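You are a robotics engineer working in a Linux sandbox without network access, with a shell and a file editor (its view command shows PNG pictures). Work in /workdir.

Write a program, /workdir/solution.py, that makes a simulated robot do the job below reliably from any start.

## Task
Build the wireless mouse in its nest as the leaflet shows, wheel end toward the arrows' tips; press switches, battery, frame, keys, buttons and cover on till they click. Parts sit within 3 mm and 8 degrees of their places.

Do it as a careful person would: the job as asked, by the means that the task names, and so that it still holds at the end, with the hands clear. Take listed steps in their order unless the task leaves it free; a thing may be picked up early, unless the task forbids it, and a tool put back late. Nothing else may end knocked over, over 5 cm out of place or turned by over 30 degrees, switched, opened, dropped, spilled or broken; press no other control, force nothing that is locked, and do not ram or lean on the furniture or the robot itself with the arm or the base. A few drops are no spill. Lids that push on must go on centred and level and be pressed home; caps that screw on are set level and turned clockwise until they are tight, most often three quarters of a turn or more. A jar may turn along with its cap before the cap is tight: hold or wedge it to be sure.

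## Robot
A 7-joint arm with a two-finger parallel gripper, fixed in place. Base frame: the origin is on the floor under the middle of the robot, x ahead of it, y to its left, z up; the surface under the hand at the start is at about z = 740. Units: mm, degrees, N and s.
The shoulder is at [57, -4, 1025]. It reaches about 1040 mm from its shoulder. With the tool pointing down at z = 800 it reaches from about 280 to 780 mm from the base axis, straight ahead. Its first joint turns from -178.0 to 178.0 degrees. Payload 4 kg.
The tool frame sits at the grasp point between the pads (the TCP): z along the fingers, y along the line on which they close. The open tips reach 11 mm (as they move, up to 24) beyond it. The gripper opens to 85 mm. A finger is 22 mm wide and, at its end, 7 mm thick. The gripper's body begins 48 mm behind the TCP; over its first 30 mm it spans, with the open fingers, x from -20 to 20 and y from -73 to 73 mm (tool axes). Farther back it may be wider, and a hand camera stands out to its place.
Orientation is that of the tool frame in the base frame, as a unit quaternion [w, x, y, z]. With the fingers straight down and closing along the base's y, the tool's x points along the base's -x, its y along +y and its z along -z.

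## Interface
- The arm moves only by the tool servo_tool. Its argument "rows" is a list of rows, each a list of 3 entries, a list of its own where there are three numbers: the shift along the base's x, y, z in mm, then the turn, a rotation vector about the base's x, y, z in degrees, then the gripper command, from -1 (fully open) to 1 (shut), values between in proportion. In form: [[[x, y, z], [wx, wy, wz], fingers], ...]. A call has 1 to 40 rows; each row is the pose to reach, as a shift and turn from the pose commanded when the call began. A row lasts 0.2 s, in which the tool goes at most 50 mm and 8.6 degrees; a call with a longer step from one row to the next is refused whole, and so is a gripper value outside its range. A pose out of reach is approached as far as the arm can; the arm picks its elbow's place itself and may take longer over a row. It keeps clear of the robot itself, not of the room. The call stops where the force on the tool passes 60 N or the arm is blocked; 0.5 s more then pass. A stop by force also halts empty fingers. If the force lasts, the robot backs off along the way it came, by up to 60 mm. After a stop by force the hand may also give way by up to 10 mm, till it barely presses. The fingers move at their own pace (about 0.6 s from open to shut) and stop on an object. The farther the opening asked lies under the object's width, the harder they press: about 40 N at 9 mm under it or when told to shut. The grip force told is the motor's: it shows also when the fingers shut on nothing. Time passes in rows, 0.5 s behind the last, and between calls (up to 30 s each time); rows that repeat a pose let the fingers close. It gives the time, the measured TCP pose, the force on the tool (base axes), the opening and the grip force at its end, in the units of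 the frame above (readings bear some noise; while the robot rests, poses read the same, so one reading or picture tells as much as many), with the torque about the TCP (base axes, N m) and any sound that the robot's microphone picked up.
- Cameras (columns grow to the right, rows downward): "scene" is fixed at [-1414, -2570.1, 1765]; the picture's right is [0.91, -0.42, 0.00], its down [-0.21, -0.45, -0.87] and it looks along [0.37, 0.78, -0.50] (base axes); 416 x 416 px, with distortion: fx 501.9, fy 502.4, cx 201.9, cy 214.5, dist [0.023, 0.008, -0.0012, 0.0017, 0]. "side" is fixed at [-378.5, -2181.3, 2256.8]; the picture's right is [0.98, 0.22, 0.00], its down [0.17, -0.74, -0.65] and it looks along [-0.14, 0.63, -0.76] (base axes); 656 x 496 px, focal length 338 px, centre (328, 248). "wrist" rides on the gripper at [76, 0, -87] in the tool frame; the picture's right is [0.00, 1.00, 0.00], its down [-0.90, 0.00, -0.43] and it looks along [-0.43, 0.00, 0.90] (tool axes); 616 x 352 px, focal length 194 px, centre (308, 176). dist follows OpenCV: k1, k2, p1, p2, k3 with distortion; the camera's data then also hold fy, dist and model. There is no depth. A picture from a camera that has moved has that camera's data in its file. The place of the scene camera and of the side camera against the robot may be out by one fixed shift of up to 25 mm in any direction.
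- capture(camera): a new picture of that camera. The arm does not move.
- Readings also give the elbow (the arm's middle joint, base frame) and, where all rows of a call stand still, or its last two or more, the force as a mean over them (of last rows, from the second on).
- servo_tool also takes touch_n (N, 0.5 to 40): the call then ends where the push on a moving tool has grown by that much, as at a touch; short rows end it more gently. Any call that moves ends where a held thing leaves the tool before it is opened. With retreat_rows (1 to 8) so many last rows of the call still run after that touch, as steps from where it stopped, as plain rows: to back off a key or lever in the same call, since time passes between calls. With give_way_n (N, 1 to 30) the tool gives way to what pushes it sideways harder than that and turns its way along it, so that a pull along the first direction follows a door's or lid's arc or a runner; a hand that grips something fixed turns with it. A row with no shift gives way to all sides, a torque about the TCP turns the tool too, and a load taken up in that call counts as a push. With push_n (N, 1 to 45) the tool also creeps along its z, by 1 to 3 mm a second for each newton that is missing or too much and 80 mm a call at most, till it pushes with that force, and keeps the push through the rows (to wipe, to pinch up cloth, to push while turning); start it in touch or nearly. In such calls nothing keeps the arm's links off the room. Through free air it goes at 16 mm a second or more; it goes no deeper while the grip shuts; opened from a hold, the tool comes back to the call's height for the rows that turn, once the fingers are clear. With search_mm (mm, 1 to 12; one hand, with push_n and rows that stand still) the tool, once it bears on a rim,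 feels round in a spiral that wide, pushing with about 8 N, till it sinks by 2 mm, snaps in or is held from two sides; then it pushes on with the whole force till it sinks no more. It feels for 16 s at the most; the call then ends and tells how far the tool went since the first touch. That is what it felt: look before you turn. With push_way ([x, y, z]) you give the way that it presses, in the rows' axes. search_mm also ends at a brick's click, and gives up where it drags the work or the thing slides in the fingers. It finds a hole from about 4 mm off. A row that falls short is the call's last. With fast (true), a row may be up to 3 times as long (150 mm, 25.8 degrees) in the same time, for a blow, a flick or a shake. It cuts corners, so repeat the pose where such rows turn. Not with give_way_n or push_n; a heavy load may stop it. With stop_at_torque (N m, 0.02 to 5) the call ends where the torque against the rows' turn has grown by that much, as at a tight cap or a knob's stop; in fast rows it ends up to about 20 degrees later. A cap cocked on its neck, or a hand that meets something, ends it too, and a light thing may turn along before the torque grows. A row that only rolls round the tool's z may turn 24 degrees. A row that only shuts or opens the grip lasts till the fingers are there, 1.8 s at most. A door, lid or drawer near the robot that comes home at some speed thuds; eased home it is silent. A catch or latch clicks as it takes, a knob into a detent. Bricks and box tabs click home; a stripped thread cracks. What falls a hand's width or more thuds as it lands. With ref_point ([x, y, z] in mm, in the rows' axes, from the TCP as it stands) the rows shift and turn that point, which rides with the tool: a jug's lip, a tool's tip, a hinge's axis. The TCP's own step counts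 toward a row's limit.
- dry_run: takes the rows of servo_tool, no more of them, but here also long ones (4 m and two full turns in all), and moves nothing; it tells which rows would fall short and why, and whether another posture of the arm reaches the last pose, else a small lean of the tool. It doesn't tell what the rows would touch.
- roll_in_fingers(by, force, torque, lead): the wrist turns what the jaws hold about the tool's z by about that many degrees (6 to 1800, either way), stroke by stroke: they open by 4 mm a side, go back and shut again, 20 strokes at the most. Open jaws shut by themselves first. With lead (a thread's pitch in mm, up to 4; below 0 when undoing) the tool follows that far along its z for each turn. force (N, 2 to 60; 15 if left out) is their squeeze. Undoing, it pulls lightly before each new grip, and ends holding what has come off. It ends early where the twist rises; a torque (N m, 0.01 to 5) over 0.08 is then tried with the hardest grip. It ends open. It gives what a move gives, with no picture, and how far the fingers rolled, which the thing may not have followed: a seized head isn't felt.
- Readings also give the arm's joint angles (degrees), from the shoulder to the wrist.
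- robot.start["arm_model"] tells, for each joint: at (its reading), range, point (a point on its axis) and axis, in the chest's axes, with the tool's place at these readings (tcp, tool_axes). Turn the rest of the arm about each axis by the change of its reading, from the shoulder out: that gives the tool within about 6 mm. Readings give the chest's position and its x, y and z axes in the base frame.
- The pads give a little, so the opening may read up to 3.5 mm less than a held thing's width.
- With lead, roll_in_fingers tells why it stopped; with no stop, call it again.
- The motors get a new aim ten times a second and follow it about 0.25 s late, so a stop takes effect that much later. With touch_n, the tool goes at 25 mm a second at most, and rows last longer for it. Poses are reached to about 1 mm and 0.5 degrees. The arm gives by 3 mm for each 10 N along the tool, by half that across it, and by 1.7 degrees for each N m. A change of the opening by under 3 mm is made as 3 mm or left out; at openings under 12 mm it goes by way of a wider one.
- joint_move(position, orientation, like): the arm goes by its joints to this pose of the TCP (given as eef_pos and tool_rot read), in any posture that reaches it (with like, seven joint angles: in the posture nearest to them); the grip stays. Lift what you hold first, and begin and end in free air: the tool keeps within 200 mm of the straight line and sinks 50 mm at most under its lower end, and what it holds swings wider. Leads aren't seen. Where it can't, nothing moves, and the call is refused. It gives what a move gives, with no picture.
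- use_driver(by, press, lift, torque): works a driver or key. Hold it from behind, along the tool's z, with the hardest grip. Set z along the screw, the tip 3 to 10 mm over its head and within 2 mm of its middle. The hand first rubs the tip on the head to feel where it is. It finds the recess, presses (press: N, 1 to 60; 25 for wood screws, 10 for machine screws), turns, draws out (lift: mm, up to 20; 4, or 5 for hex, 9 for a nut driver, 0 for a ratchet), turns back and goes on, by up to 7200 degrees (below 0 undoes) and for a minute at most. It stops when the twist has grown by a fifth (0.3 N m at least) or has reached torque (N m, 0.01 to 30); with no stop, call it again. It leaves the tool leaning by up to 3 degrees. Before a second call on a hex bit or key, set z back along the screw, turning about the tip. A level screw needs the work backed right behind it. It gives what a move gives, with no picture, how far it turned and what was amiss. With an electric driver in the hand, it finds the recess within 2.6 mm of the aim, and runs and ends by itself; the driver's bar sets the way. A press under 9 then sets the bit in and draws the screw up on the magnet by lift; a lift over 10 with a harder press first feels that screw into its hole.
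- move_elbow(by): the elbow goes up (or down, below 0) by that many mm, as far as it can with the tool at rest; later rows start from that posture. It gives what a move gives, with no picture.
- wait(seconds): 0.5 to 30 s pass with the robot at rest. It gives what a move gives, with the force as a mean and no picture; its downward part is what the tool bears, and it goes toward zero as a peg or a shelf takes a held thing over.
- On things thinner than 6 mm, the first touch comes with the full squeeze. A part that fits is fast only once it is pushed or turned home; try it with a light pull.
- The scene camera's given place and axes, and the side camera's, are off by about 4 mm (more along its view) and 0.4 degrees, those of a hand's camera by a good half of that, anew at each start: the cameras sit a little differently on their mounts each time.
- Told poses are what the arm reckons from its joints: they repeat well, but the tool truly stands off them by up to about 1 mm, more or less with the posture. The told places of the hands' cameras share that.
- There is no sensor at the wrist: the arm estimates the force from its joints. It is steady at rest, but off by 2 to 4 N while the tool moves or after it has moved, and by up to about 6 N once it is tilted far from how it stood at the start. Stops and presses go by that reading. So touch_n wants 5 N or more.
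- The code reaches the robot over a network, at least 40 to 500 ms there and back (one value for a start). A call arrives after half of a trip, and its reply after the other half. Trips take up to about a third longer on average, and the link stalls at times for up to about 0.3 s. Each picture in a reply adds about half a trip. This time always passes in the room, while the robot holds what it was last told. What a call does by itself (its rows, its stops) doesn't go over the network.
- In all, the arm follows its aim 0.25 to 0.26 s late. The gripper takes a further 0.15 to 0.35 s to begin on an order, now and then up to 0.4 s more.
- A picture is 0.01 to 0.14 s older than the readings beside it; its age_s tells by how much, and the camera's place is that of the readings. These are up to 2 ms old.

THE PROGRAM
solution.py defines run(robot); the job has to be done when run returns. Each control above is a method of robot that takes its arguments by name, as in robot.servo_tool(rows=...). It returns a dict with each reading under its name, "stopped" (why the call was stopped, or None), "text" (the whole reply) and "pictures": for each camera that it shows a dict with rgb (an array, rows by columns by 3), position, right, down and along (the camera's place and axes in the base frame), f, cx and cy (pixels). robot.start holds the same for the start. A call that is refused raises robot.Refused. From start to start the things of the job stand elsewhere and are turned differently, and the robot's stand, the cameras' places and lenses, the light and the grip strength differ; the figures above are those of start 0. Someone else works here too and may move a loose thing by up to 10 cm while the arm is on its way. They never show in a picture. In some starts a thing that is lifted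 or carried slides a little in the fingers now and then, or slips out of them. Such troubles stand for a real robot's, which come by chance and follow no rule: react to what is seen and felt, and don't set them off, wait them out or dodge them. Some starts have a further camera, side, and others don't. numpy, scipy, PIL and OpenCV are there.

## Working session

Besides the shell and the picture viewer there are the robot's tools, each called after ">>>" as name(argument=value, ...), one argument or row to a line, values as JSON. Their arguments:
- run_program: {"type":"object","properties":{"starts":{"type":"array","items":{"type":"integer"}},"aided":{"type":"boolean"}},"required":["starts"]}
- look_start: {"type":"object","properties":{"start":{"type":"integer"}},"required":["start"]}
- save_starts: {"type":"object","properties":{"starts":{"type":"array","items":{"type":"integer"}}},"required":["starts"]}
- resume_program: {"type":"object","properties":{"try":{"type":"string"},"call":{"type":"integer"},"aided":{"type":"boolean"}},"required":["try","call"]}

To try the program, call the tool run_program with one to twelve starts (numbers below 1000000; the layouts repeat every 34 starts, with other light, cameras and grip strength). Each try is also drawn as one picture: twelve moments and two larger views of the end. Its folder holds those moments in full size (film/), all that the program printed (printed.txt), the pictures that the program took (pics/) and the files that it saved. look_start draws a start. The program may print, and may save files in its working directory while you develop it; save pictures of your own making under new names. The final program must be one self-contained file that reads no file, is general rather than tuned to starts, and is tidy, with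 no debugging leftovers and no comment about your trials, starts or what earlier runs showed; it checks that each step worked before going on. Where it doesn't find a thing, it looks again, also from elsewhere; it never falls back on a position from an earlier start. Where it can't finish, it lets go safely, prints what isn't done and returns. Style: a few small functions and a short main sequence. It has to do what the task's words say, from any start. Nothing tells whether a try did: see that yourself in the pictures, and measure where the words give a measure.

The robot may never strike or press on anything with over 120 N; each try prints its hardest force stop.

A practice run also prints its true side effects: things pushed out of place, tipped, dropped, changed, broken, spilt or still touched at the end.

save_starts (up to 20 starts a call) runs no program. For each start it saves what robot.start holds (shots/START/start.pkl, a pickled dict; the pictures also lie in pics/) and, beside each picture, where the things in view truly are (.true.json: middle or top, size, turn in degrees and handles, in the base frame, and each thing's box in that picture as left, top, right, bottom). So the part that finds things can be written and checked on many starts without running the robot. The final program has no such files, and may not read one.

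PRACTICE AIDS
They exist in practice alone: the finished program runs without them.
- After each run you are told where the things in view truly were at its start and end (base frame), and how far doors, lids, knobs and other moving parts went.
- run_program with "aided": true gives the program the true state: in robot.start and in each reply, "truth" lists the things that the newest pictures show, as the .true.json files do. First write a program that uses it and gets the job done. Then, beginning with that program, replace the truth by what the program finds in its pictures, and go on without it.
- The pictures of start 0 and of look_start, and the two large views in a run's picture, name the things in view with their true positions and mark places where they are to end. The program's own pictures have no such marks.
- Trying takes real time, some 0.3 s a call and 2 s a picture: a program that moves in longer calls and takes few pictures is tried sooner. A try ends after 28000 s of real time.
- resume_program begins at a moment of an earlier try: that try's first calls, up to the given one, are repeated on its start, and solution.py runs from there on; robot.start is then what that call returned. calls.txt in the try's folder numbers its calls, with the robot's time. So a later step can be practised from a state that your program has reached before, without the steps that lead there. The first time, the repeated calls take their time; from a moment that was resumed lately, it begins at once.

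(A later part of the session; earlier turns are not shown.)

```bash
cd /workdir; cat src/d_parts.py src/e_arm.py
```

```text
# ---------------------------------------------------------------- the parts (x right, y to the wheel end, z from the foot)

def inset(outline, by):
    sides = np.roll(outline, -1, 0) - outline
    inward = sides[:, ::-1] * [-1, 1] / np.linalg.norm(sides, axis=1)[:, None]
    before = np.roll(inward, 1, 0)
    return outline + by * (inward + before) / (1 + (inward * before).sum(1))[:, None]


def grip(x, y, z, heading, width, lean=0.0):
    """A hold on a part: the pose of the middle of the finger tips, and the part's width there."""
    return hand(x, y, z, heading, lean), width


class Part:
    """signs: ranges of a blob's length, width, red and blue tint and brightness.

    rests: the ways it lies (its pose over the table, and the corners of what it lies on).
    hold: the grip for fitting it; others: further grips, for moving it on the table.
    """

    def __init__(self, name, shape, signs, hold, others=(), rests=None, turns=(0,), tipping=None):
        self.name, self.shape, self.signs = name, shape, np.reshape(signs, (5, 2))
        self.hold, self.others, self.turns, self.tipping = hold, others, turns, tipping
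        self.size = np.ptp(shape.corners, axis=0)
        self.middle = shape.corners.min(0) + self.size / 2
        self.rests = rests or [(np.eye(4), np.empty((0, 3)))]

    def resembles(self, signs):
        return np.all((self.signs[:, 0] <= signs) & (signs <= self.signs[:, 1]))


OUTLINE = both_sides([[7.6, -57], [16.6, -53], [23.6, -46.3], [27.7, -35.2], [29, -18.2], [28.65, 0], [27.9, 20],
                      [26.9, 37], [23.1, 47.4], [17.5, 54], [7.9, 56.3]])
NOTHING = np.empty((0, 3))
NEST = Shape(marks=[level(rect(0, 0, 103.1, 154.9), 0)]
             + [level([[s * 41 - 6, 24], [s * 41 + 6, 24], [s * 41, 44.1]], 0) for s in SIDES])
POCKETS = [(0, -3.7, 20.6, 14.8, 5.4), (0, -21.5, 36.6, 13.9, 7.1)] + [(x, -37.1, 10.8, 10.6, 7.3) for x in (-14, 0, 14)]
BOTTOM = Part(
    "bottom",
    Shape(hollow=[np.r_[level(OUTLINE, 0, 7), level(inset(OUTLINE, 2.5), 10.4)]],
          sharp=[box(s * 16.45, 24.3, 2.3, 33.9, 2.4, 7.8) for s in SIDES] + [box(s * 8, 33.3, 5.5, 7.4, 2.4, 18) for s in SIDES],
          marks=[level(rect(x, y, w + 2.2, l + 2.2), top) for x, y, w, l, top in POCKETS]),
    [96, 125, 48, 66, 0.7, 1.0, 0.88, 1.1, 0, 0.76], grip(0, -5, 1.5, 90, 57.6))
LENS = Part(
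    "lens", Shape(sharp=[box(0, 0, 19.9, 13.8, 0, 3.6), box(0, 0, 9.7, 7.4, 3.6, 12.5)]),
    [15, 29, 11, 23, 0.6, 0.88, 0.84, 1.02, 1.0, 3], grip(0, 0, 6.8, 0, 7.4),
    [grip(0, 0, 0.8, 0, 13.8), grip(0, 0, 0.8, 90, 19.9)], turns=(0, 180))
BOARD = Part(
    "board",
    Shape(sharp=[box(-13.45, -5, 10.8, 13.8, 1.6, 9.2), box(14.55, -5, 6.9, 12, 1.6, 6.8)],
          smooth=[box(x, y, 8.25, 15.07, 1.6, 3.7) for x, y in ((-16.4, 17), (16.4, 17), (0, -5))],
          marks=[level(both_sides([[19.5, -27], [21, -25.5], [21, 26.8], [11.2, 26.8], [11.2, 3.4]]), 1.2),
                 level(rect(0, -19, 12.4, 10), 1.6)] + [level(disc(s * 16.4, -21, 1.8, 8), 1.6) for s in SIDES]),
    [62, 84, 55, 72, 0.6, 0.95, 0.7, 0.93, 0.7, 3], grip(-17, -5, 5, 0, 13.8), [grip(-13.45, -5, 4.5, 0, 13.8)],
    rests=[(shift(0, 8, 12), box(0, 0, 60, 68, 0, 4))])
SWITCH = Part(
    "switch", Shape(sharp=[box(0, 0, 5.9, 12.6, 0, 7)]),
    [10, 22, 5, 18, 1.1, 4, 0.72, 1.05, 0, 3], grip(0, 0, 2.6, 0, 12.6), [grip(0, 0, 1, 90, 5.9)],
    rests=[(shift(-3.5, 0, 2.95) @ turn(y=90), NOTHING), (np.eye(4), NOTHING)], turns=(0, 180), tipping=(0, 1.8))
WHEEL = Part(
    "wheel", Shape(smooth=[apply(turn(y=90), level(disc(0, 0, 12.9, 24), -3.4, 3.4))]),
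    [40, 58, 39, 52, 0.74, 1.05, 0.75, 0.93, 0.8, 3], grip(0, 0, 4.5, 90, 6.8), [grip(0, 0, -2, 0, 25.8)],
    rests=[(shift(0, 0, 18.6), box(0, 0, 43.7, 43.7, 0, 3.3))], turns=(0, 180))
WEIGHT = Part(
    "weight", Shape(sharp=[level(disc(0, 0, 4.8, 20), 0, 13.8)]),
    [8, 26, 8, 16, 0.62, 1.12, 0, 0.76, 0, 3], grip(3, 0, 8.7, 0, 9.8), [grip(0, 0, 4, 0, 9.8)], turns=range(0, 360, 30))
BATTERY = Part(
    "battery", Shape(smooth=[box(0, 0, 35.2, 12.6, 0, 12.5)], marks=[level(rect(0, 0, 22.1, 8.1), 12.5)]),
    [32, 48, 11, 30, 0, 0.8, 1.12, 4, 0, 3], grip(0, 0, 8.8, 90, 35.2), [grip(0, 0, 2, 0, 12.6)], turns=(0, 180))
FRAME = Part(
    "frame",
    Shape(smooth=[level(OUTLINE, 0, 11.6), level(both_sides([[18.6, 51], [17.5, 54], [7.9, 56.3]]), 8.6, 15.4)],
          sharp=[box(0, 7.5, 10, 23.5, 11.6, 15)],
          marks=[level(both_sides([[12.5, -43.4], [15.7, -42.1], [16.9, -39], [16.9, -15.7], [15.7, -12.6], [12.5, -11.3]]), 11.6),
                 level(rect(0, 33.4, 9.3, 28.2), 11.6)]),
    [98, 128, 54, 70, 0.7, 1.0, 0.88, 1.1, 0.7, 1.4], grip(0, -3, 2, 90, 57.6))
KEY = Part(
    "key", Shape(sharp=[box(0, 0, 6.7, 8.6, 0, 15.1)]),
    [7, 27, 6, 20, 1.02, 4, 0, 0.72, 0, 3], grip(0, -5.5, 8, 90, 6.7), [grip(0, 0, 3, 0, 8.6)],
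    rests=[(shift(-7.55, 0, 3.35) @ turn(y=90), NOTHING), (np.eye(4), NOTHING)], turns=(0, 180), tipping=(-12, 3))
BUTTON_TOP = np.array([[11.8, -27.8, 15.8], [10.3, -14.8, 15.3], [11.8, -0.6, 10], [11.5, 15, 6.5], [11.5, 27.8, 3],
                       [-4.2, 27.4, 3.8], [-7.3, 24.2, 3.4], [-9.7, 14.8, 3.1], [-10.6, -6.1, 3.9], [-11.45, -27.9, 5.2],
                       [-0.4, -27.8, 12.3]])
LEFT, RIGHT = (Part(
    name, Shape(smooth=[np.r_[BUTTON_TOP, BUTTON_TOP * [1, 1, 0]] * [s, 1, 1]]),
    [49, 74, 18, 38, 0.7, 1.0, 0.88, 1.08, 1.3, 4], grip(0, 0, 0, 0, 55.6), [grip(0, -10, 0.8, 90, 22.6)])
    for name, s in (("left button", 1), ("right button", -1)))
COVER = Part(
    "cover",
    Shape(smooth=[np.r_[level(both_sides([[7.55, -26.2], [16.3, -22.4], [22.8, -15.8], [27.5, -4], [29.1, 12.4], [28.6, 26.5]]), 0, 5.1),
                        both_sides([[4, 26.2, 16.5], [12.2, 26.2, 14.9], [21.8, 26.2, 10.8], [4, 10, 16.6], [13, 10, 14.5],
                                    [21, 10, 10.5], [4, -3, 14.5], [13, -3, 12.5], [7.2, -15.4, 11.5]])]]),
    [49, 70, 45, 60, 0.7, 1.0, 0.9, 1.08, 1.2, 4], grip(0, 13, 0.8, 90, 58), [grip(0, 0, 0.8, 0, 52.7)])
PARTS = [BOTTOM, LENS, BOARD, SWITCH, WHEEL, WEIGHT, BATTERY, FRAME, KEY, LEFT, RIGHT, COVER]


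def upright(pose):
    return pose[2, 2] > 0.95


def recognise(part, view, middle, outline, table):
    """The pose of a part that a blob shows, and how well it fits."""
    def overlap(pixels):
        hull = cv2.convexHull(pixels.astype(np.float32))
        both = cv2.intersectConvexConvex(hull, outline)[0]
        return both / (cv2.contourArea(hull) + cv2.contourArea(outline) - both)

    def centroid(pixels):
        moments = cv2.moments(cv2.convexHull(pixels.astype(np.float32)))
        return view.ground(np.array([[moments["m10"], moments["m01"]]]) / moments["m00"], middle[2])[0]

    guesses = []
    for rest, stand in part.rests:
        corners = np.r_[apply(rest, part.shape.corners), stand]
        places = [at(*middle[:2], table, yaw) for yaw in range(0, 360, 6)]
        places = [shift(*centroid(outline) - centroid(view.project(apply(place, corners)))) @ place for place in places]
        merits = np.array([overlap(view.project(apply(place, corners))) for place in places])
        peaks = [i for i in np.argsort(-merits) if merits[i] >= np.take(merits, range(i - 4, i + 5), mode="wrap").max()]
        guesses += [places[i] @ rest for i in peaks[:4]]
    return max((fit(part.shape, guess, [view], ON_TABLE, reaches=(3, 2, 1.5, 1.25)) for guess in guesses), key=lambda f: f[1])


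ON_TABLE = [3, 3, 0.01, 0.01, 0.01, 8]


# ---------------------------------------------------------------- the arm

def told_pose(reading):
    pose = shift(*reading["eef_pos"])
    pose[:3, :3] = Rotation.from_quat(np.roll(reading["tool_rot"], -1)).as_matrix()
    return pose


def told_camera(picture):
    pose = shift(*picture["position"])
    pose[:3, :3] = Rotation.from_matrix(np.stack([picture[k] for k in ("right", "down", "along")], 1)).as_matrix()
    return pose


def raised(pose, by):
    return shift(z=by) @ pose


class Arm:
    """Moves the tool by way of (radius, bearing, height, twist, lean) about the first joint, and takes pictures."""

    def __init__(self, robot):
        self.robot, self.reading = robot, robot.start
        model = robot.start["arm_model"]
        joints = np.array(model["point"]) + robot.start["chest position"]
        self.shoulder = np.r_[joints[0, :2], joints[1, 2]]
        self.span = np.linalg.norm(joints[3] - joints[1]) + np.linalg.norm(joints[5] - joints[3])
        self.hand_length = np.linalg.norm(np.subtract(model["tcp"], model["point"][5]))
        self.aim, self.twist, self.fingers = self.tool, 0.0, -1.0
        self.mount, self.offsets, self.clicked = MOUNT, [], False
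        self.part, self.held = None, None       # what the fingers hold, and its pose in the tool frame

    @property
    def tool(self):
        return told_pose(self.reading)

    @property
    def gap(self):
        return self.reading["finger_gap"]

    def polar(self, pose):
        out = pose[:2, 3] - self.shoulder[:2]
        heading = bearing([-pose[1, 1], pose[0, 1]])
        lean = rotvec(turn(x=180) @ turn(z=-heading) @ pose)
        return np.array([np.linalg.norm(out), bearing(out), pose[2, 3], wrap(heading - bearing(out)), *lean])

    def unpolar(self, radius, angle, z, twist=0.0, *lean):
        return at(*self.shoulder[:2], 0, angle) @ at(radius, 0, z, twist) @ turn(x=180) @ turn(*lean)

    def reaches(self, pose):
        wrist = apply(pose, [0, 0, -self.hand_length])
        return 310 < np.linalg.norm(wrist - self.shoulder) < self.span - 14

    def path(self, poses, pace=45.0):
        """Even steps from the present aim through these poses, each with its twist."""
        here, steps = self.polar(self.aim), []
        here[3] = self.twist + wrap(here[3] - self.twist)
        for pose in poses:
            there = self.polar(pose)
            if abs(wrap(there[3] - here[3])) < 15:
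                there[3] = here[3] + wrap(there[3] - here[3])
            change = there - here
            length = np.linalg.norm([change[0], np.radians(change[1]) * max(here[0], there[0]), change[2]])
            count = int(max(length / pace, np.hypot(change[1] + change[3], np.linalg.norm(change[4:])) / 7.5)) + 1
            steps += [(self.unpolar(*point), point[3]) for point in np.linspace(here, there, count + 1)[1:]]
            here = there
        return steps

    def servo(self, steps, **options):
        """One call along these steps; tells why it stopped, if it did."""
        rows = [[(pose - self.aim)[:3, 3].tolist(), rotvec(pose @ inv(self.aim)).tolist(), self.fingers] for pose, _ in steps]
        self.reading = self.robot.servo_tool(rows=rows, **options)
        self.aim, self.twist = steps[-1]
        self.clicked |= "snap" in str(self.reading.get("heard"))
        miss = np.r_[(self.tool - self.aim)[:3, 3], rotvec(self.tool @ inv(self.aim))]
        if self.reading["stopped"] or np.linalg.norm(miss) < 3:
            self.aim = nudged(self.aim, miss if self.reading["stopped"] else 0.25 * miss)
        if (self.reading["stopped"] and not options) or (np.linalg.norm(miss) > 3 and not self.reading["stopped"]) or extra(self.reading): log("    servo", list(options.values()), miss[:3], (self.reading["stopped"] or "")[:45], self.reading["wrist_force"], self.gap, extra(self.reading) or "")
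        return self.reading["stopped"]

    def go(self, *poses, pace=45.0):
        """Moves through free air and comes to rest."""
        steps = self.path(poses, pace)
        for first in range(0, len(steps), 20):
            some = steps[first:first + 20]
            if self.servo(some + some[-1:] * 2):
                raise Trouble(self.reading["stopped"])
        if np.linalg.norm((self.tool - poses[-1])[:3, 3]) > 5:
            raise Trouble("the arm fell short")

    def feel(self, pose, force, pace=1.0):
        """Moves slowly toward the pose; tells whether it met something on the way."""
        pace = max(pace, np.linalg.norm((pose - self.aim)[:3, 3]) / 36)
        steps = self.path([pose], pace)
        return bool(self.servo(steps + steps[-1:] * 2, touch_n=force))

    def land(self, pose):
        """Comes to rest right on the pose: the joints stick, so it may take a few approaches."""
        for _ in range(5):
            self.go(pose, pace=6)
            if apart(self.tool, pose) < 0.35:
                break
            self.go(raised(pose, 4))

    def open(self, gap):
        self.fingers = float(np.clip(1 - gap / 42.5, -1, 1))
        self.servo([(self.aim, self.twist)] * 3)

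    def swing(self, pose):
        """Goes to a pose well over the table by the joints, ending with the elbow up and the wrist unrolled."""
        _, angle, _, twist, _, lean, _ = self.polar(pose)
        self.reading = self.robot.joint_move(position=pose[:3, 3].tolist(), like=[angle, 35, 0, 105, 0, 45 - 1.9 * lean, twist],
                                             orientation=np.roll(Rotation.from_matrix(pose[:3, :3]).as_quat(), 1).tolist())
        self.aim, self.twist = self.tool, twist
        log("    swing", self.reading["joint angles"], self.reading["stopped"])

    def view(self, picture=None):
        """A new view. The camera's told pose is finer than the tool's, but has an offset of its own."""
        picture = picture or self.robot.capture(camera="wrist")["pictures"]["wrist"]
        tool = told_camera(picture) @ inv(MOUNT)
        self.offsets.append((tool - self.tool)[:3, 3])
        held = apply(self.held, self.part.shape.corners) if self.part else None
        return View(picture, shift(*-np.median(self.offsets, 0)) @ tool, self.mount, self.gap, held)
```

```bash
cd /workdir; cat src/f_bench.py src/dev.py
```

```text
# ---------------------------------------------------------------- the bench

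CELL = 4
CELLS = np.stack(np.meshgrid(np.arange(-100, 1200, CELL), np.arange(-1000, 1100, CELL), indexing="ij"), -1)
HAND = np.array([(0, 0, 5, 22), (0, 35, -15, 30), (0, -35, -15, 30), (0, 42, -55, 33), (0, -42, -55, 33), (0, 0, -100, 45),
                 (72, 25, -95, 28), (72, -25, -95, 28), (0, 0, -170, 52), (0, 0, -240, 52), (0, 0, -310, 60)], float)


def cell(layer, points):
    """A map's values at these points."""
    index = np.clip(np.rint((points[..., :2] - CELLS[0, 0]) / CELL).astype(int), 0, np.array(layer.shape) - 1)
    return layer[index[..., 0], index[..., 1]]


def room(blocked):
    """How far each cell is from a blocked one."""
    return CELL * cv2.distanceTransform((~blocked).astype(np.uint8), cv2.DIST_L2, 5)


def spot_nest(view, z):
    """The nest's rough pose, from its two orange arrows on a light plate; None if it doesn't show."""
    red, green, blue = np.moveaxis(view.rgb, -1, 0)
    _, _, stats, middles = cv2.connectedComponentsWithStats(((red > 1.22 * blue) & (red > 1.12 * green) & (red > 90)).astype(np.uint8))
    arrows = view.ground(middles[1:][stats[1:, 4] >= 3], z)
    inside = level(list(itertools.product(np.linspace(-44, 44, 5), np.linspace(-70, 70, 7))), 0)
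    around = level([p for p in itertools.product(range(-60, 61, 20), range(-88, 89, 22)) if abs(p[0]) == 60 or abs(p[1]) == 88], 0)
    best, nest = 0.6, None
    for a, b in itertools.permutations(arrows, 2):
        if abs(np.linalg.norm(b - a) - 82) < 6:
            pose = at(*(a + b) / 2, bearing(b - a)) @ shift(y=-30.7)
            light = view.read(view.thing & (view.rgb.min(2) > 80), apply(pose, inside)).mean()
            merit = light * (1 - view.read(view.thing, apply(pose, around)).mean())
            if merit > best:
                best, nest = merit, pose
    return nest


class Bench:
    """What is known of the table: the nest, where parts were seen, what is bare, and what has been fitted."""

    def __init__(self, arm):
        self.arm, self.table = arm, 740.2
        self.bare = np.zeros(CELLS.shape[:2], bool)
        self.ever_bare = self.bare.copy()
        self.sightings = []     # (middle, size and colour) of things on the mat
        self.fitted = []        # [part, pose]
        self.nest = self.headroom = None

    def look(self):
        """Takes a picture and brings the map and the sightings up to date."""
        view, points = self.arm.view(), self.points()
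        shown = view.read(view.open, points) & (view.slant(points) < 1.25)
        bare = ~view.read(view.thing, points)
        self.bare[shown] = bare[shown]
        self.ever_bare |= shown & bare
        view.things = list(view.blobs(self.table + 6))
        crowded = cv2.dilate((view.thing | ~view.open).astype(np.uint8), np.ones((9, 9))) > 0
        self.sightings = [(middle, signs) for middle, signs in self.sightings if view.read(crowded, middle)
                          and all(np.linalg.norm(middle - new) > 15 or not kinds(other) for new, other, _ in view.things)]
        self.sightings += [(middle, signs) for middle, signs, _ in view.things if kinds(signs)]
        return view

    def points(self):
        return np.dstack([CELLS, np.full(self.bare.shape, self.table)])

    def find_nest(self):
        arm = self.arm
        self.nest = spot_nest(arm.view(arm.robot.start["pictures"]["wrist"]), self.table + 10)
        arm.swing(arm.unpolar(430, 0, self.table + 300))
        for radius, angle in itertools.product((520, 600), (0, 45, -45, 22, -22)):
            if self.nest is None:
                arm.go(arm.unpolar(radius, angle, self.table + 300))
                self.nest = spot_nest(arm.view(), self.table + 10)
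        if self.nest is None:
            raise Trouble("the nest wasn't found")

    def survey(self, turned=0):
        """Looks the table over in three arcs, and learns where tall things stand."""
        arm = self.arm
        radius, angle = arm.polar(self.nest)[:2]
        arcs = ((360, 12, (-51, -17, 17, 51)), (490, 12, (50, 25, 0, -25, -50)),
                (np.clip(radius + 50, 580, 660), 22, (-42, -21, 0, 21, 42)))
        for reach, lean, angles in arcs:
            for side in angles:
                self.travel(arm.unpolar(reach, angle + side + turned, self.table + 210, 0, 0, lean, 0))
                self.look()
        behind = apply(inv(self.nest), self.points())[..., 1] > -100
        unseen = ~self.ever_bare & behind
        self.headroom = room(unseen & (room(room(~unseen) > 80) < 115))

    def calibrate(self):
        """Finds how the camera sits on the tool, and the nest's exact pose, from views all round the nest."""
        arm, views = self.arm, []
        for heading, back, height in ((0, 50, 55), (90, 25, 80), (90, 70, 48), (180, 50, 55), (260, 25, 80), (260, 55, 48)):
            self.travel(self.nest @ turn(z=heading) @ hand(-back, 0, height, 0))
            views.append(arm.view())

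        def scene(values):
            mount = MOUNT @ shift(*values[6:9]) @ turn(*values[9:])
            return [(view, view.tool @ mount, shape, pose, ()) for view in views
                    for shape, pose in ((NEST, nudged(self.nest, values)), (view.fingers, view.tool))]

        values, score = align(scene, [20, 20, 0.3, 0.01, 0.01, 20, 5, 5, 8, 1, 1, 1], (12, 9, 7, 5, 3, 2, 1.5, 1.25, 1.25))
        if score < 0.5:
            raise Trouble("the camera couldn't be calibrated on the nest")
        arm.mount, self.nest = MOUNT @ shift(*values[6:9]) @ turn(*values[9:]), nudged(self.nest, values)
        self.table = self.nest[2, 3] - 10
        log("calib", values, score, self.nest[:3, 3])

    def clear(self, pose):
        """Whether the hand, in this pose, is clear of the leaflets, which lean away from the robot."""
        balls = apply(pose, HAND[:, :3])
        lean = 0.6 * (balls[:, 2:] - self.table) * self.nest[:3, 1]
        return self.headroom is None or np.all(cell(self.headroom, balls - lean) > HAND[:, 3] + 4)

    def allows(self, pose):
        """Whether the hand can come down to this pose."""
        return all(self.arm.reaches(p) and self.clear(p) for p in (pose, raised(pose, 40)))

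    def travel(self, goal):
        """Moves to the goal over the things on the table, and round the leaflet if need be."""
        arm = self.arm
        below = tip_depth(arm.gap) + (12 if arm.part else 0)
        height = max(self.table + 48 + below, min(arm.aim[2, 3], goal[2, 3]))
        start, end = (raised(pose, max(0, height - pose[2, 3])) for pose in (arm.aim, goal))
        for back in (0, 40, 80, 140, 220):
            drawn = [shift(*-back * self.nest[:3, 1]) @ pose for pose in (start, end)]
            drawn = [new if arm.reaches(new) else old for new, old in zip(drawn, (start, end))]
            poses = [start, *drawn, end, goal] if back else [start, end, goal]
            if all(self.clear(pose) for pose, _ in arm.path(poses, 25)[:-1] if apart(pose, start) > 5 < apart(pose, end)):
                return arm.go(*poses)
        raise Trouble("there is no clear way")

    def bodies(self):
        return [(part.shape, pose) for part, pose in self.fitted]


def kinds(signs):
    return [part for part in PARTS if part.resembles(signs)]


# ---- development wrapper
import pickle as _pk, builtins as _b, traceback as _tb
_out = None
def log(*x):
    global _out
    if _out is None: _out = open('out.txt', 'w')
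    _out.write(' '.join(str(np.round(v, 2)) if isinstance(v, (float, np.ndarray, np.floating)) else str(v) for v in x) + '\n'); _out.flush()
np.set_printoptions(suppress=True, precision=2, linewidth=200)
RESUME = None
class Rec:
    def __init__(s, r):
        s._r = r; s.start = r.start; s.Refused = r.Refused; s.n = 0; s.f = open('rec.pkl', 'wb'); s.truth = r.start.get('truth')
        _pk.dump(('start', {}, s.start), s.f)
    def __getattr__(s, name):
        def call(**kw):
            out = getattr(s._r, name)(**kw); s.n += 1
            if out.get('truth') is not None: s.truth = out['truth']
            _pk.dump((name, kw, out), s.f); s.f.flush()
            return out
        return call
def checkpoint(bench, k):
    a = {n: v for n, v in vars(bench.arm).items() if n != 'robot'}
    b = {n: v for n, v in vars(bench).items() if n != 'arm'}
    b['fitted'] = [[e[0].name, *e[1:]] for e in bench.fitted]
    _pk.dump((k, a, b), open('ck_%d.pkl' % REC.n, 'wb'))
def resumed():
    k, a, b = _pk.load(open('/workdir/runs/%s/ck_%d.pkl' % RESUME, 'rb'))
    REC.n = RESUME[1]
    for _ in range(REC.n): _pk.dump(('skip', {}, {}), REC.f)
    arm = Arm.__new__(Arm); vars(arm).update(a); arm.robot = REC; arm.clicked = False
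    bench = Bench(arm); vars(bench).update(b)
    bench.fitted = [[next(p for p in PARTS if p.name == e[0]), *e[1:]] for e in bench.fitted]
    log('####'); build(bench, k)
_run = run
def run(robot):
    global REC
    REC = Rec(robot)
    try: resumed() if RESUME else _run(REC)
    except Exception: log(_tb.format_exc()); print(_tb.format_exc()[-150:])
_NM={'bottom':'mouse bottom','lens':'sensor lens','board':'mouse board','switch':'micro switch','wheel':'scroll wheel','weight':'brass weight','battery':'battery pack','frame':'mouse frame','key':'speed key','left button':'left mouse button','right button':'right mouse button','cover':'palm cover'}
def truth(part, pose):
    c = apply(pose, (part.shape.corners.min(0) + part.shape.corners.max(0)) / 2)
    T = [t for t in (REC.truth or []) if t['name'] == _NM[part.name]]
    if not T: return 'T-'
    t = min(T, key=lambda t: np.linalg.norm(c - t['centre']))
    return 'T%s y%.0f t%s z%s' % (np.round(c - t['centre'], 1), wrap(bearing(pose[:, 1]) - 90 - t['yaw']), t['tilt'], t['foot_top_z'])
def extra(r):
    known = ('stopped', 'text', 'clock', 'eef_pos', 'tool_rot', 'wrist_force', 'moment', 'finger_gap', 'grasp_force', 'joint angles', 'elbow', "joints allow a turn about the tool's z of", 'chest position', 'chest axes', 'truth', 'pictures')
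    return [(k, v) for k, v in r.items() if k not in known and not k.startswith(('stopped in', 'mean force'))] + [l for l in r['text'].split('\n') if l.split(':')[0] not in r]
```

```bash
cd /workdir; cat src/g_handle.py src/h_fit.py
```

```text
# ---------------------------------------------------------------- finding and taking parts

def overlook(bench, point):
    """A close view from above a point of the table."""
    outward = bearing(point - bench.arm.shoulder)
    for lean, twist in itertools.product((0, 12, 25, 38, 50), (0, 30, -30, 60, -60)):
        tool = hand(0, 0, 0, outward + twist, lean)
        eye = at(*point[:2], bench.table + 160, outward + twist) @ shift(x=-160 * np.tan(np.radians(lean - 8)))
        tool = shift(*(eye - tool @ MOUNT)[:3, 3]) @ tool
        tool = raised(tool, max(0, bench.table + 62 - tool[2, 3]))
        if bench.allows(tool):
            bench.travel(tool)
            return bench.look()
    raise Trouble("it can't be looked at")


def examine(bench, part, point):
    """Looks closely for the part about a point; gives its pose and the view, or None."""
    view = overlook(bench, point)
    for middle, signs, outline in sorted(view.things, key=lambda thing: np.linalg.norm(thing[0] - point)):
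        if part.resembles(signs) and np.linalg.norm(middle - point) < 40:
            fits = {kind: recognise(kind, view, middle, outline, bench.table) for kind in kinds(signs)}
            pose, score = fits[part]
            log("  examine", part.name, signs, {k.name: float(round(f[1], 2)) for k, f in fits.items()}, pose[:3, 3], bearing(pose[:, 1]) - 90, truth(part, pose))
            if score > 0.4 and score == max(score for _, score in fits.values()):
                view.others = view.thing & ~covered(view.thing.shape, [outline], 2)
                return pose, view
    return None


def locate(bench, part, near):
    """Finds a loose part of this kind, the one nearest to a point first; looks the table over again if need be."""
    for turned in (6, -6, None):
        tried = []
        while True:
            points = [middle for middle, signs in bench.sightings if part.resembles(signs)
                      and all(np.linalg.norm(middle - old) > 20 for old in tried)]
            if not points:
                break
            tried.append(min(points, key=lambda point: np.linalg.norm(point - near)))
            found = examine(bench, part, tried[-1])
            if found:
                return found
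        if turned is not None:
            bench.survey(turned)
    raise Trouble("it is nowhere to be seen")


IN_HAND = [2, 0.3, 0.1, 0.3, 0.3, 2]


def look_at_held(bench):
    """A view, with the held part's pose in the fingers brought up to date."""
    arm, view = bench.arm, bench.look()
    pose, score = fit(arm.part.shape, view.tool @ arm.held, [view], IN_HAND, axes=view.tool, reaches=(3, 2, 1.5, 1.25))
    new = inv(view.tool) @ pose
    log("  held", (new - arm.held)[:3, 3], rotvec(new @ inv(arm.held)), score, arm.gap, "z", pose[2, 3], truth(arm.part, pose))
    if score < 0.3:
        raise Trouble("it doesn't sit in the fingers as it should")
    arm.held = new
    return view


class Grasp:
    """A hold on a part that lies in this pose: the fingers come to it askew by some degrees, open by some play."""

    def __init__(self, part, pose, hold, skew=0, play=12):
        self.part, self.pose, self.hold, self.skew, self.play = part, pose, hold, skew, play
        self.gap = min(85, hold[1] + play + min(24, part.size.max()) * np.sin(np.radians(abs(skew))))

    def tool(self, pose):
        return nudged(pose @ self.hold[0], [0, 0, 0, 0, 0, self.skew]) @ shift(z=-tip_depth(self.hold[1]))

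    def effort(self, bench, view):
        """Grows with the skew, the lean, the wrist's twist, and the share of the fingers that is over other things."""
        tool, tip = self.tool(self.pose), tip_depth(self.gap)
        soles = apply(tool, [(x, s * (self.gap / 2 + out), tip - back) for x in (-11, -5, 0, 5, 11) for s in SIDES
                             for out, back in ((1, 0), (4, 0), (8, 0), (8, 8), (14, 11))])
        low = soles[:, 2] < bench.table + 12
        soles[:, 2] = bench.table + 3
        _, _, _, twist, _, lean, _ = bench.arm.polar(tool)
        self.crowding = view.read(view.others, soles)[low].sum()
        return 5 * self.crowding + abs(self.skew) + abs(lean) / 3 + abs(twist) / 30 - self.play


def easiest(bench, view, part, pose, holds, skews=(0,)):
    """The easiest way to take a part by one of these holds, or None if the arm can take none."""
    grasps = [Grasp(part, pose, hold, skew, play) for hold in holds for skew in skews for play in (12, 8, 5)]
    best = min((grasp for grasp in grasps if bench.allows(grasp.tool(pose))), key=lambda grasp: grasp.effort(bench, view), default=None)
    if best: log("  grasp skew", best.skew, "play", best.play, "crowd", best.crowding, bench.arm.polar(best.tool(pose))[[0, 3, 5]])
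    return best


def take(bench, grasp, above):
    """Looks at the part once more from just over it, then grips and lifts it."""
    arm, part, pose, width = bench.arm, grasp.part, grasp.pose, grasp.hold[1]
    arm.open(grasp.gap)
    bench.travel(raised(grasp.tool(pose), 26))
    view = bench.look()
    seen, score = fit(part.shape, pose, [view], ON_TABLE, reaches=(3, 2, 1.5, 1.25))
    if score < 0.4 or apart(seen, pose) > 3:
        raise Trouble("it has been moved")
    pose, _ = fit(part.shape, pose, [above, view], [3, 3, 0.5, 0.01, 0.01, 8], reaches=(2, 1.5, 1.25))
    goal = grasp.tool(pose)
    arm.feel(goal, 7, pace=3)
    if arm.tool[2, 3] - goal[2, 3] > 1.6:
        raise Trouble("the fingers met something")
    arm.open(0)
    miss = (inv(arm.tool) @ goal)[:3, 3]
    log("  grip", arm.gap, width, miss, "hover", score, (seen - pose)[:3, 3])
    if not width - 4 < arm.gap < width + 2.5:
        raise Trouble("the fingers missed it")
    arm.part, arm.held = part, shift(miss[0], 0, miss[2] + tip_depth(width)) @ inv(grasp.hold[0])
    arm.go(raised(goal, 22), pace=8)
    look_at_held(bench)


def let_go(arm, gap):
    arm.part = arm.held = None
    arm.open(gap)


# ---------------------------------------------------------------- standing parts up, and fetching them into reach

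def white_spot(view, part, pose):
    """How much the middle of the part's top stands out white."""
    points = np.array([[(x, y, part.size[2] + 0.2) for y in (-2.7, 0, 2.7)] for x in np.linspace(-1, 1, 5)])
    if (view.camera - pose)[:3, 3] @ pose[:3, 2] < 0:
        return 0
    pale = cv2.remap(view.colour[..., 1:].mean(2), view.project(apply(pose, points)).astype(np.float32), None, cv2.INTER_LINEAR)
    return np.mean(pale[:, 1] - pale[:, ::2].max(1))


def right_way_round(bench, part, pose, view):
    """Tells a switch's or a key's top, which has a white spot, from its foot."""
    ends = [pose, pose @ shift(z=part.size[2]) @ turn(y=180)]
    white = np.array([white_spot(view, part, end) for end in ends])
    log("  white", white)
    if abs(pose[2, 2]) > 0.95:
        return ends[int(white[0] < 0.15)]
    for k in np.argsort(-white):
        tool = hand(*apply(pose, part.middle)[:2], bench.table + 50, bearing(ends[k][:3, 2]))
        if white.max() < 0.15 and bench.allows(tool):
            bench.travel(tool)
            view = bench.look()
            white[k] = white_spot(view, part, fit(part.shape, ends[k], [view], ON_TABLE, reaches=(3, 2, 1.5, 1.25))[0])
            log("  white", white)
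    return ends[white.argmax()]


def tipping_holds(part, pose, table):
    """Holds with the pads' corners by which a part is tipped over, so that its top end comes up."""
    lean, inside = part.tipping
    for way in [pose[:3, 2]] if abs(pose[2, 2]) < 0.5 else [pose[:3, 0], -pose[:3, 0]]:
        depth = np.abs(way @ pose[:3, :3]) @ part.size
        corner = apply(pose, part.middle) + (inside - depth / 2) * way
        tips = hand(*corner[:2], table + 0.7 + 21.4 * np.sin(np.radians(-lean)), bearing(way), lean) @ shift(x=10.7)
        yield inv(pose) @ tips, part.size[1]


def turned_holds(part, holds):
    """These holds, on every side of the part that looks the same."""
    return [(turn(z=angle) @ tips, width) for tips, width in holds for angle in part.turns]


def leaning_holds(part, pose, table):
    """Holds for moving a part on the table, with the fingers leaning more and more."""
    if abs(pose[2, 2]) < 0.5:
        flat = inv(pose) @ at(*apply(pose, part.middle)[:2], table + 0.8, bearing(pose[:3, 2]))
        holds = [(flat @ hand(0, 0, 0, 0), part.size[1]), (flat @ hand(0, 0, 0, 90), part.size[2])]
    else:
        holds = turned_holds(part, part.others) + turned_holds(part, [part.hold])[:1]
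    for (tips, width), flip, lean in itertools.product(holds, (0, 180), range(0, 61, 10)):
        yield tips @ turn(z=flip) @ shift(x=-10.7 * (1 - lean / 40)) @ turn(y=lean) @ shift(x=10.7), width


def free_spot(bench, lean):
    """The tool's pose for putting the held part down with this lean, where the table is bare under the whole hand."""
    arm, part, space = bench.arm, bench.arm.part, room(~bench.bare)
    spots = bench.points()[::4, ::4][(space > part.size.max() / 2 + 26)[::4, ::4] & (bench.headroom > 130)[::4, ::4]]
    spots = spots[abs(np.linalg.norm(spots[:, :2] - arm.shoulder[:2], axis=1) - 505) < 165]
    spots = spots[np.argsort(np.linalg.norm(spots - (arm.aim + bench.nest)[:3, 3] / 2, axis=1))]
    for twists in ((0, 25, -25), (55, -55, 85, -85)):
        for spot, twist in itertools.product(spots, twists):
            tool = hand(0, 0, 0, bearing(spot - arm.shoulder) + twist, lean)
            corners = apply(tool @ arm.held, part.shape.corners)
            tool = shift(*spot - np.r_[corners.mean(0)[:2], corners[:, 2].min()]) @ tool
            balls = apply(tool, HAND[:, :3])
            if bench.allows(tool) and np.all((cell(space, balls) > HAND[:, 3]) | (balls[:, 2] - HAND[:, 3] > bench.table + 22)):
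                log("  spot", spot, twist, lean)
                return tool
    raise Trouble("there is no free spot to put it")


def set_down(bench, lean):
    """Puts the held part on a free spot, with the fingers leaning that much; tells where it is."""
    arm, tool = bench.arm, free_spot(bench, lean)
    radius, angle = arm.polar(tool)[:2]
    upright_over, leaning_over = arm.unpolar(radius - 30, angle, bench.table + 130), raised(tool, 105)
    if lean > 15:
        bench.travel(upright_over)
        arm.swing(leaning_over)
    bench.travel(raised(tool, 25))
    look_at_held(bench)
    arm.go(raised(tool, 6), pace=8)
    arm.feel(raised(tool, -3), 5)
    point = apply(arm.tool @ arm.held, arm.part.middle)
    let_go(arm, arm.gap + 12)
    arm.go(raised(arm.aim, 15), pace=8)
    if lean > 15:
        arm.go(leaning_over)
        arm.swing(upright_over)
    return point


def pick_up(bench, part, hold):
    """Finds a part, stands it up or fetches it if need be, and takes it by this hold."""
    near, moved = bench.nest[:3, 3], False
    for _ in range(5):
        pose, view = (moved and examine(bench, part, near)) or locate(bench, part, near)
        if part.tipping:
            pose = right_way_round(bench, part, pose, view)
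        if upright(pose):
            grasp = easiest(bench, view, part, pose, turned_holds(part, [hold]))
            if grasp:
                take(bench, grasp, view)
                bench.arm.held = bench.arm.held @ grasp.hold[0] @ inv(hold[0])
                return
        grasp, lean = None if upright(pose) else easiest(bench, view, part, pose, tipping_holds(part, pose, bench.table)), 68
        if not grasp:
            grasp = easiest(bench, view, part, pose, leaning_holds(part, pose, bench.table), (0, 12, -12, 24, -24))
            if not grasp:
                raise Trouble("it is out of reach")
            lean = bench.arm.polar(grasp.tool(pose))[5]
        take(bench, grasp, view)
        near, moved = set_down(bench, lean), True
    raise Trouble("it couldn't be brought into a position to take it")


# ---------------------------------------------------------------- fitting parts

class Step:
    """A part's place on its base. entry: how high over its place it first meets its guides."""

    def __init__(self, part, base, place, entry, hold=None, press=None, play=4.0):
        self.part, self.base, self.place, self.entry = part, base, shift(*place), entry
        self.hold, self.press, self.play = hold or part.hold, press, play


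STEPS = [
    Step(BOTTOM, None, (0, 0, 0), 10, play=10),
    Step(LENS, BOTTOM, (0, -3.7, 2.4), 3),
    Step(BOARD, BOTTOM, (0, 15.4, 7.8), 10.5),
    Step(SWITCH, BOARD, (0, -5, 1.6), 3, hold=grip(3, 0, 3, 0, 12.6), press=hand(4.5, 0, 7, 0), play=3),
    Step(SWITCH, BOARD, (-16.4, 17, 1.6), 3, press=hand(-6.5, 0, 7, 0), play=3),
    Step(SWITCH, BOARD, (16.4, 17, 1.6), 3, press=hand(6.5, 0, 7, 0), play=3),
    Step(WHEEL, BOTTOM, (0, 33.3, 16.5), 14),
    *(Step(WEIGHT, BOTTOM, (x, -37.1, 2.4), 5) for x in (-14, 0, 14)),
    Step(BATTERY, BOTTOM, (0, -21.5, 2.4), 12, press=hand(0, 2, 12.5, 90)),
    Step(FRAME, BOTTOM, (0, 0, 7.5), 23, press=hand(0, 5, 15, 90), play=10),
    *(Step(KEY, FRAME, (0, y, 12.3), 4, press=hand(0, -5, 15.1, 90)) for y in (13.3, 2)),
    Step(LEFT, FRAME, (-17.1, 23.7, 11.6), 10, press=hand(-2, 8, 7, 0)),
    Step(RIGHT, FRAME, (17.1, 23.7, 11.6), 10, press=hand(2, 8, 7, 0)),
    Step(COVER, FRAME, (0, -30.6, 11.6), 10, press=hand(0, 5, 16, 0), play=10),
]


def base_pose(bench, step, view=None):
    """The pose of what the part is fitted to; with a view it is measured anew."""
    if step.base is None:
        return bench.nest
    entry = next(entry for entry in bench.fitted if entry[0] is step.base)
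    if view:
        arm = bench.arm
        others = bench.bodies() + ([(arm.part.shape, view.tool @ arm.held)] if arm.part else [])
        pose, score = fit(step.base.shape, entry[1], [view], [1, 1, 0.01, 0.01, 0.01, 1], others, reaches=(2.5, 2, 1.5, 1.25))
        log("  base", step.base.name, (inv(entry[1]) @ pose)[:3, 3], rotvec(inv(entry[1]) @ pose)[2], score, "in nest", (inv(bench.nest) @ pose)[:3, 3], rotvec(inv(bench.nest) @ pose)[2])
        entry[1] = pose
    return entry[1]


def insert(bench, step):
    arm = bench.arm
    bench.travel(raised(base_pose(bench, step) @ step.place @ inv(arm.held), step.entry + 14))
    view = look_at_held(bench)
    seat = base_pose(bench, step, view) @ step.place
    goal = seat @ inv(arm.held)
    arm.land(raised(goal, step.entry + 1.5))
    arm.clicked = False
    arm.feel(raised(goal, -4), 6)
    log("  DEPTH", (inv(seat) @ arm.tool @ arm.held)[:3, 3])
    bench.look()
    let_go(arm, step.hold[1] + step.play)
    arm.go(raised(arm.aim, 24), pace=6)
    arm.open(50)
    view = bench.look()
    pose, score = fit(step.part.shape, seat, [view], [3, 3, 0.01, 0.01, 0.01, 8], bench.bodies(), reaches=(3, 2, 1.5, 1.25))
    log("  SEAT", (inv(seat) @ pose)[:3, 3], rotvec(inv(seat) @ pose)[2], score, truth(step.part, pose))
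    if step.press is not None and not arm.clicked:
        arm.open(0)
        tool = seat @ step.press @ shift(z=-tip_depth(0))
        arm.go(raised(tool, 25), raised(tool, 7))
        arm.feel(raised(tool, -6), 6)
        top = (arm.tool - tool)[2, 3]
        arm.feel(raised(arm.aim, -30), 32)
        log("  TOP", top, (arm.tool - tool)[:3, 3], "CLICK" if arm.clicked else "NOCLICK")
        arm.go(raised(tool, 25), pace=8)
        arm.open(50)
        view = bench.look()
        pose, score = fit(step.part.shape, seat, [view], [3, 3, 0.01, 0.01, 0.01, 8], bench.bodies(), reaches=(3, 2, 1.5, 1.25))
        log("  SEAT", (inv(seat) @ pose)[:3, 3], rotvec(inv(seat) @ pose)[2], score, truth(step.part, pose))
    bench.fitted.append([step.part, pose])


def install(bench, step):
    log("==", step.part.name, "call", REC.n)
    for _ in range(4):
        try:
            pick_up(bench, step.part, step.hold)
            return insert(bench, step)
        except Trouble as trouble:
            log("  TROUBLE", REC.n, trouble)
            arm = bench.arm
            if arm.part and arm.gap > 3 and "left the tool" not in str(trouble):
                raise
            let_go(arm, max(arm.gap, 30))
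            arm.go(raised(arm.aim, 25))
    raise Trouble("gave up")


def build(bench, first=0):
    for k, step in enumerate(STEPS):
        if k >= first:
            checkpoint(bench, k)
            install(bench, step)


def run(robot):
    bench = Bench(Arm(robot))
    bench.find_nest()
    bench.survey()
    bench.calibrate()
    build(bench)
```

```bash
cd /workdir; cat mk.sh o.sh s.py ed.py rl.py ld.py c7.py c8.py; ls runs; nproc; free -g
```

```text
#!/bin/bash
# R="016_start5,160" ./mk.sh [extra.py] : R makes the program replay that try's first calls (for resume_program)
cd /workdir; cat src/[a-k]_*.py $@ src/dev.py > solution.py
[ -n "$R" ] && echo "RESUME = ('${R%,*}', ${R#*,})" >> solution.py
python -c "import solution"
#!/bin/bash
# o.sh [from-pattern] : the last run's log
cd /workdir; cat $(ls -d runs/* | tail -1)/out.txt | awk "/${1:-.}/{p=1} p" | sed 's/np.float64//g; s/np.int64//g; s/stopped in row/row/; s/: the force on the tool chang[a-z ]*/ touch/' | cut -c1-220
import glob,sys,re,numpy as np
ds=sorted(glob.glob('runs/*')); n=sys.argv[1] if len(sys.argv)>1 else ds[-1][5:8]
for d in ds:
    if not d.startswith('runs/'+n): continue
    L=open(d+'/out.txt').read().split('\n'); cur=''; print('#',d)
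    for i,l in enumerate(L):
        if l.startswith('=='): cur=l[3:]
        bad='TROUBLE' in l or 'NOCLICK' in l or 'Error' in l or 'Trouble:' in l or 'NOTE' in l or ('servo' in l and 'snap' not in l)
        m=re.match(r'  (held|SEAT) \[([^\]]*)\]',l)
        if m and np.abs(np.array(m.group(2).split(),float)).max()>1.6: bad=True
        t=re.search(r'T\[([^\]]*)\] y\S+ t(\d+)',l)
        if l.startswith('  held') and t and np.abs(np.array(t.group(1).split(),float)).max()>2: bad=True
        if 'grasp' in l and not ('skew 0 play 12 crowd 0' in l): bad=True
        if bad: print('  ',cur,'|',l.strip().replace('np.float64','')[:170])
    print('   last:',cur)
def sub(f,a,b):
    f='/workdir/src/'+f; s=open(f).read(); assert s.count(a)==1,(f,s.count(a),a); open(f,'w').write(s.replace(a,b))
def between(f,a,b,new):
    f='/workdir/src/'+f; s=open(f).read(); i=s.index(a); j=s.index(b,i) if b else len(s); open(f,'w').write(s[:i]+new+s[j:])
import pickle,glob,numpy as np,cv2
np.set_printoptions(suppress=True,precision=2,linewidth=190)
def load(d):
    out=[]
    with open(f'runs/{d}/rec.pkl','rb') as f:
        while True:
            try: out.append(pickle.load(f))
            except EOFError: return out
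def pics(d):
    out=[]; last=None
    for i,(n,kw,r) in enumerate(load(d)):
        if 'eef_pos' in r: last=r
        if n=='capture':
            p=dict(r['pictures']['wrist']); p['truth']=r.get('truth'); p['last']=last; p['call']=i; out.append(p)
    return out
def grid(ims,nc):
    h=max(i.shape[0] for i in ims); w=max(i.shape[1] for i in ims)
    ims=[cv2.copyMakeBorder(np.ascontiguousarray(i),0,h-i.shape[0],0,w-i.shape[1],cv2.BORDER_CONSTANT) for i in ims]
    while len(ims)%nc: ims.append(np.zeros_like(ims[0]))
    return np.vstack([np.hstack(ims[i:i+nc]) for i in range(0,len(ims),nc)])
from rl import *
import sys
for _f in sorted(glob.glob('/workdir/src/[a-k]_*.py')): exec(compile(open(_f).read(),_f,'exec'))
def told(p):
    T=shift(*p['position']); U,_,V=np.linalg.svd(np.stack([p['right'],p['down'],p['along']],1)); T[:3,:3]=U@V; return T
def reading_pose(r):
    w, x, y, z = r['tool_rot']
    T = shift(*r['eef_pos']); T[:3, :3] = Rotation.from_quat([x, y, z, w]).as_matrix(); return T
def views(P,mount=None):
    off=np.median([(told(p)@inv(MOUNT))[:3,3]-p['last']['eef_pos'] for p in P],0)
    return [View(p,shift(*-off)@told(p)@inv(MOUNT),MOUNT if mount is None else mount,p['last']['finger_gap']) for p in P]
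def show(view,bodies,c,span,n=400,gamma=.8,gain=1.1,occl=()):
    eye=view.camera[:3,3]; c=np.array(c,float); a=c-eye; D=np.linalg.norm(a); a/=D
    r=view.camera[:3,0]; r=r-a*(r@a); r/=np.linalg.norm(r); d=np.cross(a,r)
    g=(np.arange(n)-n/2+.5)*span/n
    uv=view.project(c+g[None,:,None]*r+g[:,None,None]*d).astype(np.float32)
    im=np.ascontiguousarray((np.clip(gain*(np.clip(cv2.remap(view.rgb,uv,None,cv2.INTER_LANCZOS4),0,255)/255.)**gamma,0,1)*255).astype(np.uint8)[...,::-1])
    for k,(s,T) in enumerate(bodies):
        try: pts=view.match(s,T,[b for j,b in enumerate(bodies) if j!=k]+list(occl),1)[0]
        except Trouble: continue
        X=apply(T,pts)-eye
        for u,v in np.c_[X@r,X@d]/(X@a)[:,None]*D*n/span+n/2:
            if 0<=u<n-1 and 0<=v<n-1: im[int(v):int(v)+2,int(u):int(u)+1]=[(255,0,255),(0,255,255),(255,255,0),(0,0,255)][k%4]
    return im
class Done(BaseException): pass
class Replay:
    """feeds recorded replies back; stops at call `upto` or at the first mismatch"""
    Refused=type('Refused',(Exception,),{})
    def __init__(s,d,upto=10**9): s.L=load(d); s.start=s.L[0][2]; s.n=0; s.upto=upto; s.truth=s.start.get('truth')
    def __getattr__(s,name):
        def call(**kw):
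            if s.n+1>=len(s.L) or s.n>=s.upto or s.L[s.n+1][0]!=name: raise Done(f'{s.n} {name}')
            s.n+=1; out=s.L[s.n][2]
            if out.get('truth') is not None: s.truth=out['truth']
            return out
        return call
_d=open('/workdir/src/dev.py').read(); exec(_d[_d.index('_NM='):])
def log(*x): print(*(np.round(v,2) if isinstance(v,(float,np.ndarray,np.floating)) else v for v in x))
def ck(d,n):
    k,a,b=pickle.load(open(f'runs/{d}/ck_{n}.pkl','rb'))
    b['fitted']=[[next(p for p in PARTS if p.name==e[0]),*e[1:]] for e in b['fitted']]
    return k,a,b
def cks(d): return sorted(int(f.split('_')[-1][:-4]) for f in glob.glob(f'runs/{d}/ck_*.pkl'))
def allviews(d):
    P=pics(d); k,a,b=ck(d,cks(d)[-1]); V=views(P,a['mount'])
    for v,p in zip(V,P): v.truth=p['truth']; v.call=p['call']; v.gap=p['last']['finger_gap']
    return {v.call:v for v in V}
def someviews(d,lo,hi):
    P=[p for p in pics(d) if lo<=p['call']<=hi]; k,a,b=ck(d,cks(d)[-1]); off=np.median(a['offsets'],0); out={}
    for p in P:
        v=View(p,shift(*-off)@told(p)@inv(MOUNT),a['mount'],p['last']['finger_gap']); v.truth=p['truth']; v.call=p['call']; v.gap=p['last']['finger_gap']; out[v.call]=v
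    return out
from ld import *
d='023_start2'; V=someviews(d,354,381); print(list(V)); k,a,b=ck(d,381)
B=[(e[0].shape,e[1]) for e in b['fitted']]
c=apply(b['fitted'][0][1],[0,-10,8])
L=list(V.values())
ims=[show(L[3],B[:-1],c,110,620,gamma=.55),show(L[-1],B,c,110,620,gamma=.55)]
cv2.imwrite('v/a.png',grid(ims,2))
from rl import *
import sys,collections
acc=collections.defaultdict(list)
for d in sorted(glob.glob('runs/*')):
    if d[5:8]<sys.argv[1]: continue
    seen=collections.defaultdict(set)
    for n,kw,r in load(d[5:]):
        T=r.get('truth') or []
        b=[t for t in T if t['name']=='mouse bottom' and t['foot_top_z'][0]==750]
        if not b: continue
        b=b[0]; a=np.radians(b['yaw']); R=np.array([[np.cos(a),np.sin(a),0],[-np.sin(a),np.cos(a),0],[0,0,1]])
        for t in T:
            p=R@(np.array(t['centre'])-b['centre'])+[0,0,9]
            if t is not b and abs(p[0])<25 and abs(p[1])<50 and t['foot_top_z'][0]<=dict(speed=770,left=770,right=770,palm=770,micro=760,battery=753,sensor=752,brass=752,scroll=751,mouse=758).get(t['name'].split()[0],0) and t['tilt'] in(0,90):
                seen[(t['name'],int(round(p[0]/15)),int(p[1]>8) if 'key' in t['name'] else 0)].add(tuple(np.round(p,2)))
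    for k,v in seen.items(): acc[k].append(np.mean(list(v),0))
for k in sorted(acc): print(k,len(acc[k]),np.mean(acc[k],0),np.std(acc[k],0))
003_start3
004_start5
005_start1
005_start4
005_start5
006_start5
007_start5
008_start5
009_start0
009_start10
009_start12
009_start15
009_start19
009_start22
009_start26
009_start29
009_start3
009_start31
009_start33
009_start7
010_start12
010_start7
011_start5
012_start5
013_start12
013_start15
013_start7
014_start5
015_start5
016_start5
017_start5
018_start5
019_start5
020_start5
021_start5
022_start5
023_start1
023_start2
023_start6
023_start9
2
               total        used        free      shared  buff/cache   available
Mem:               3           0           3           0           0           3
Swap:              0           0           0
```

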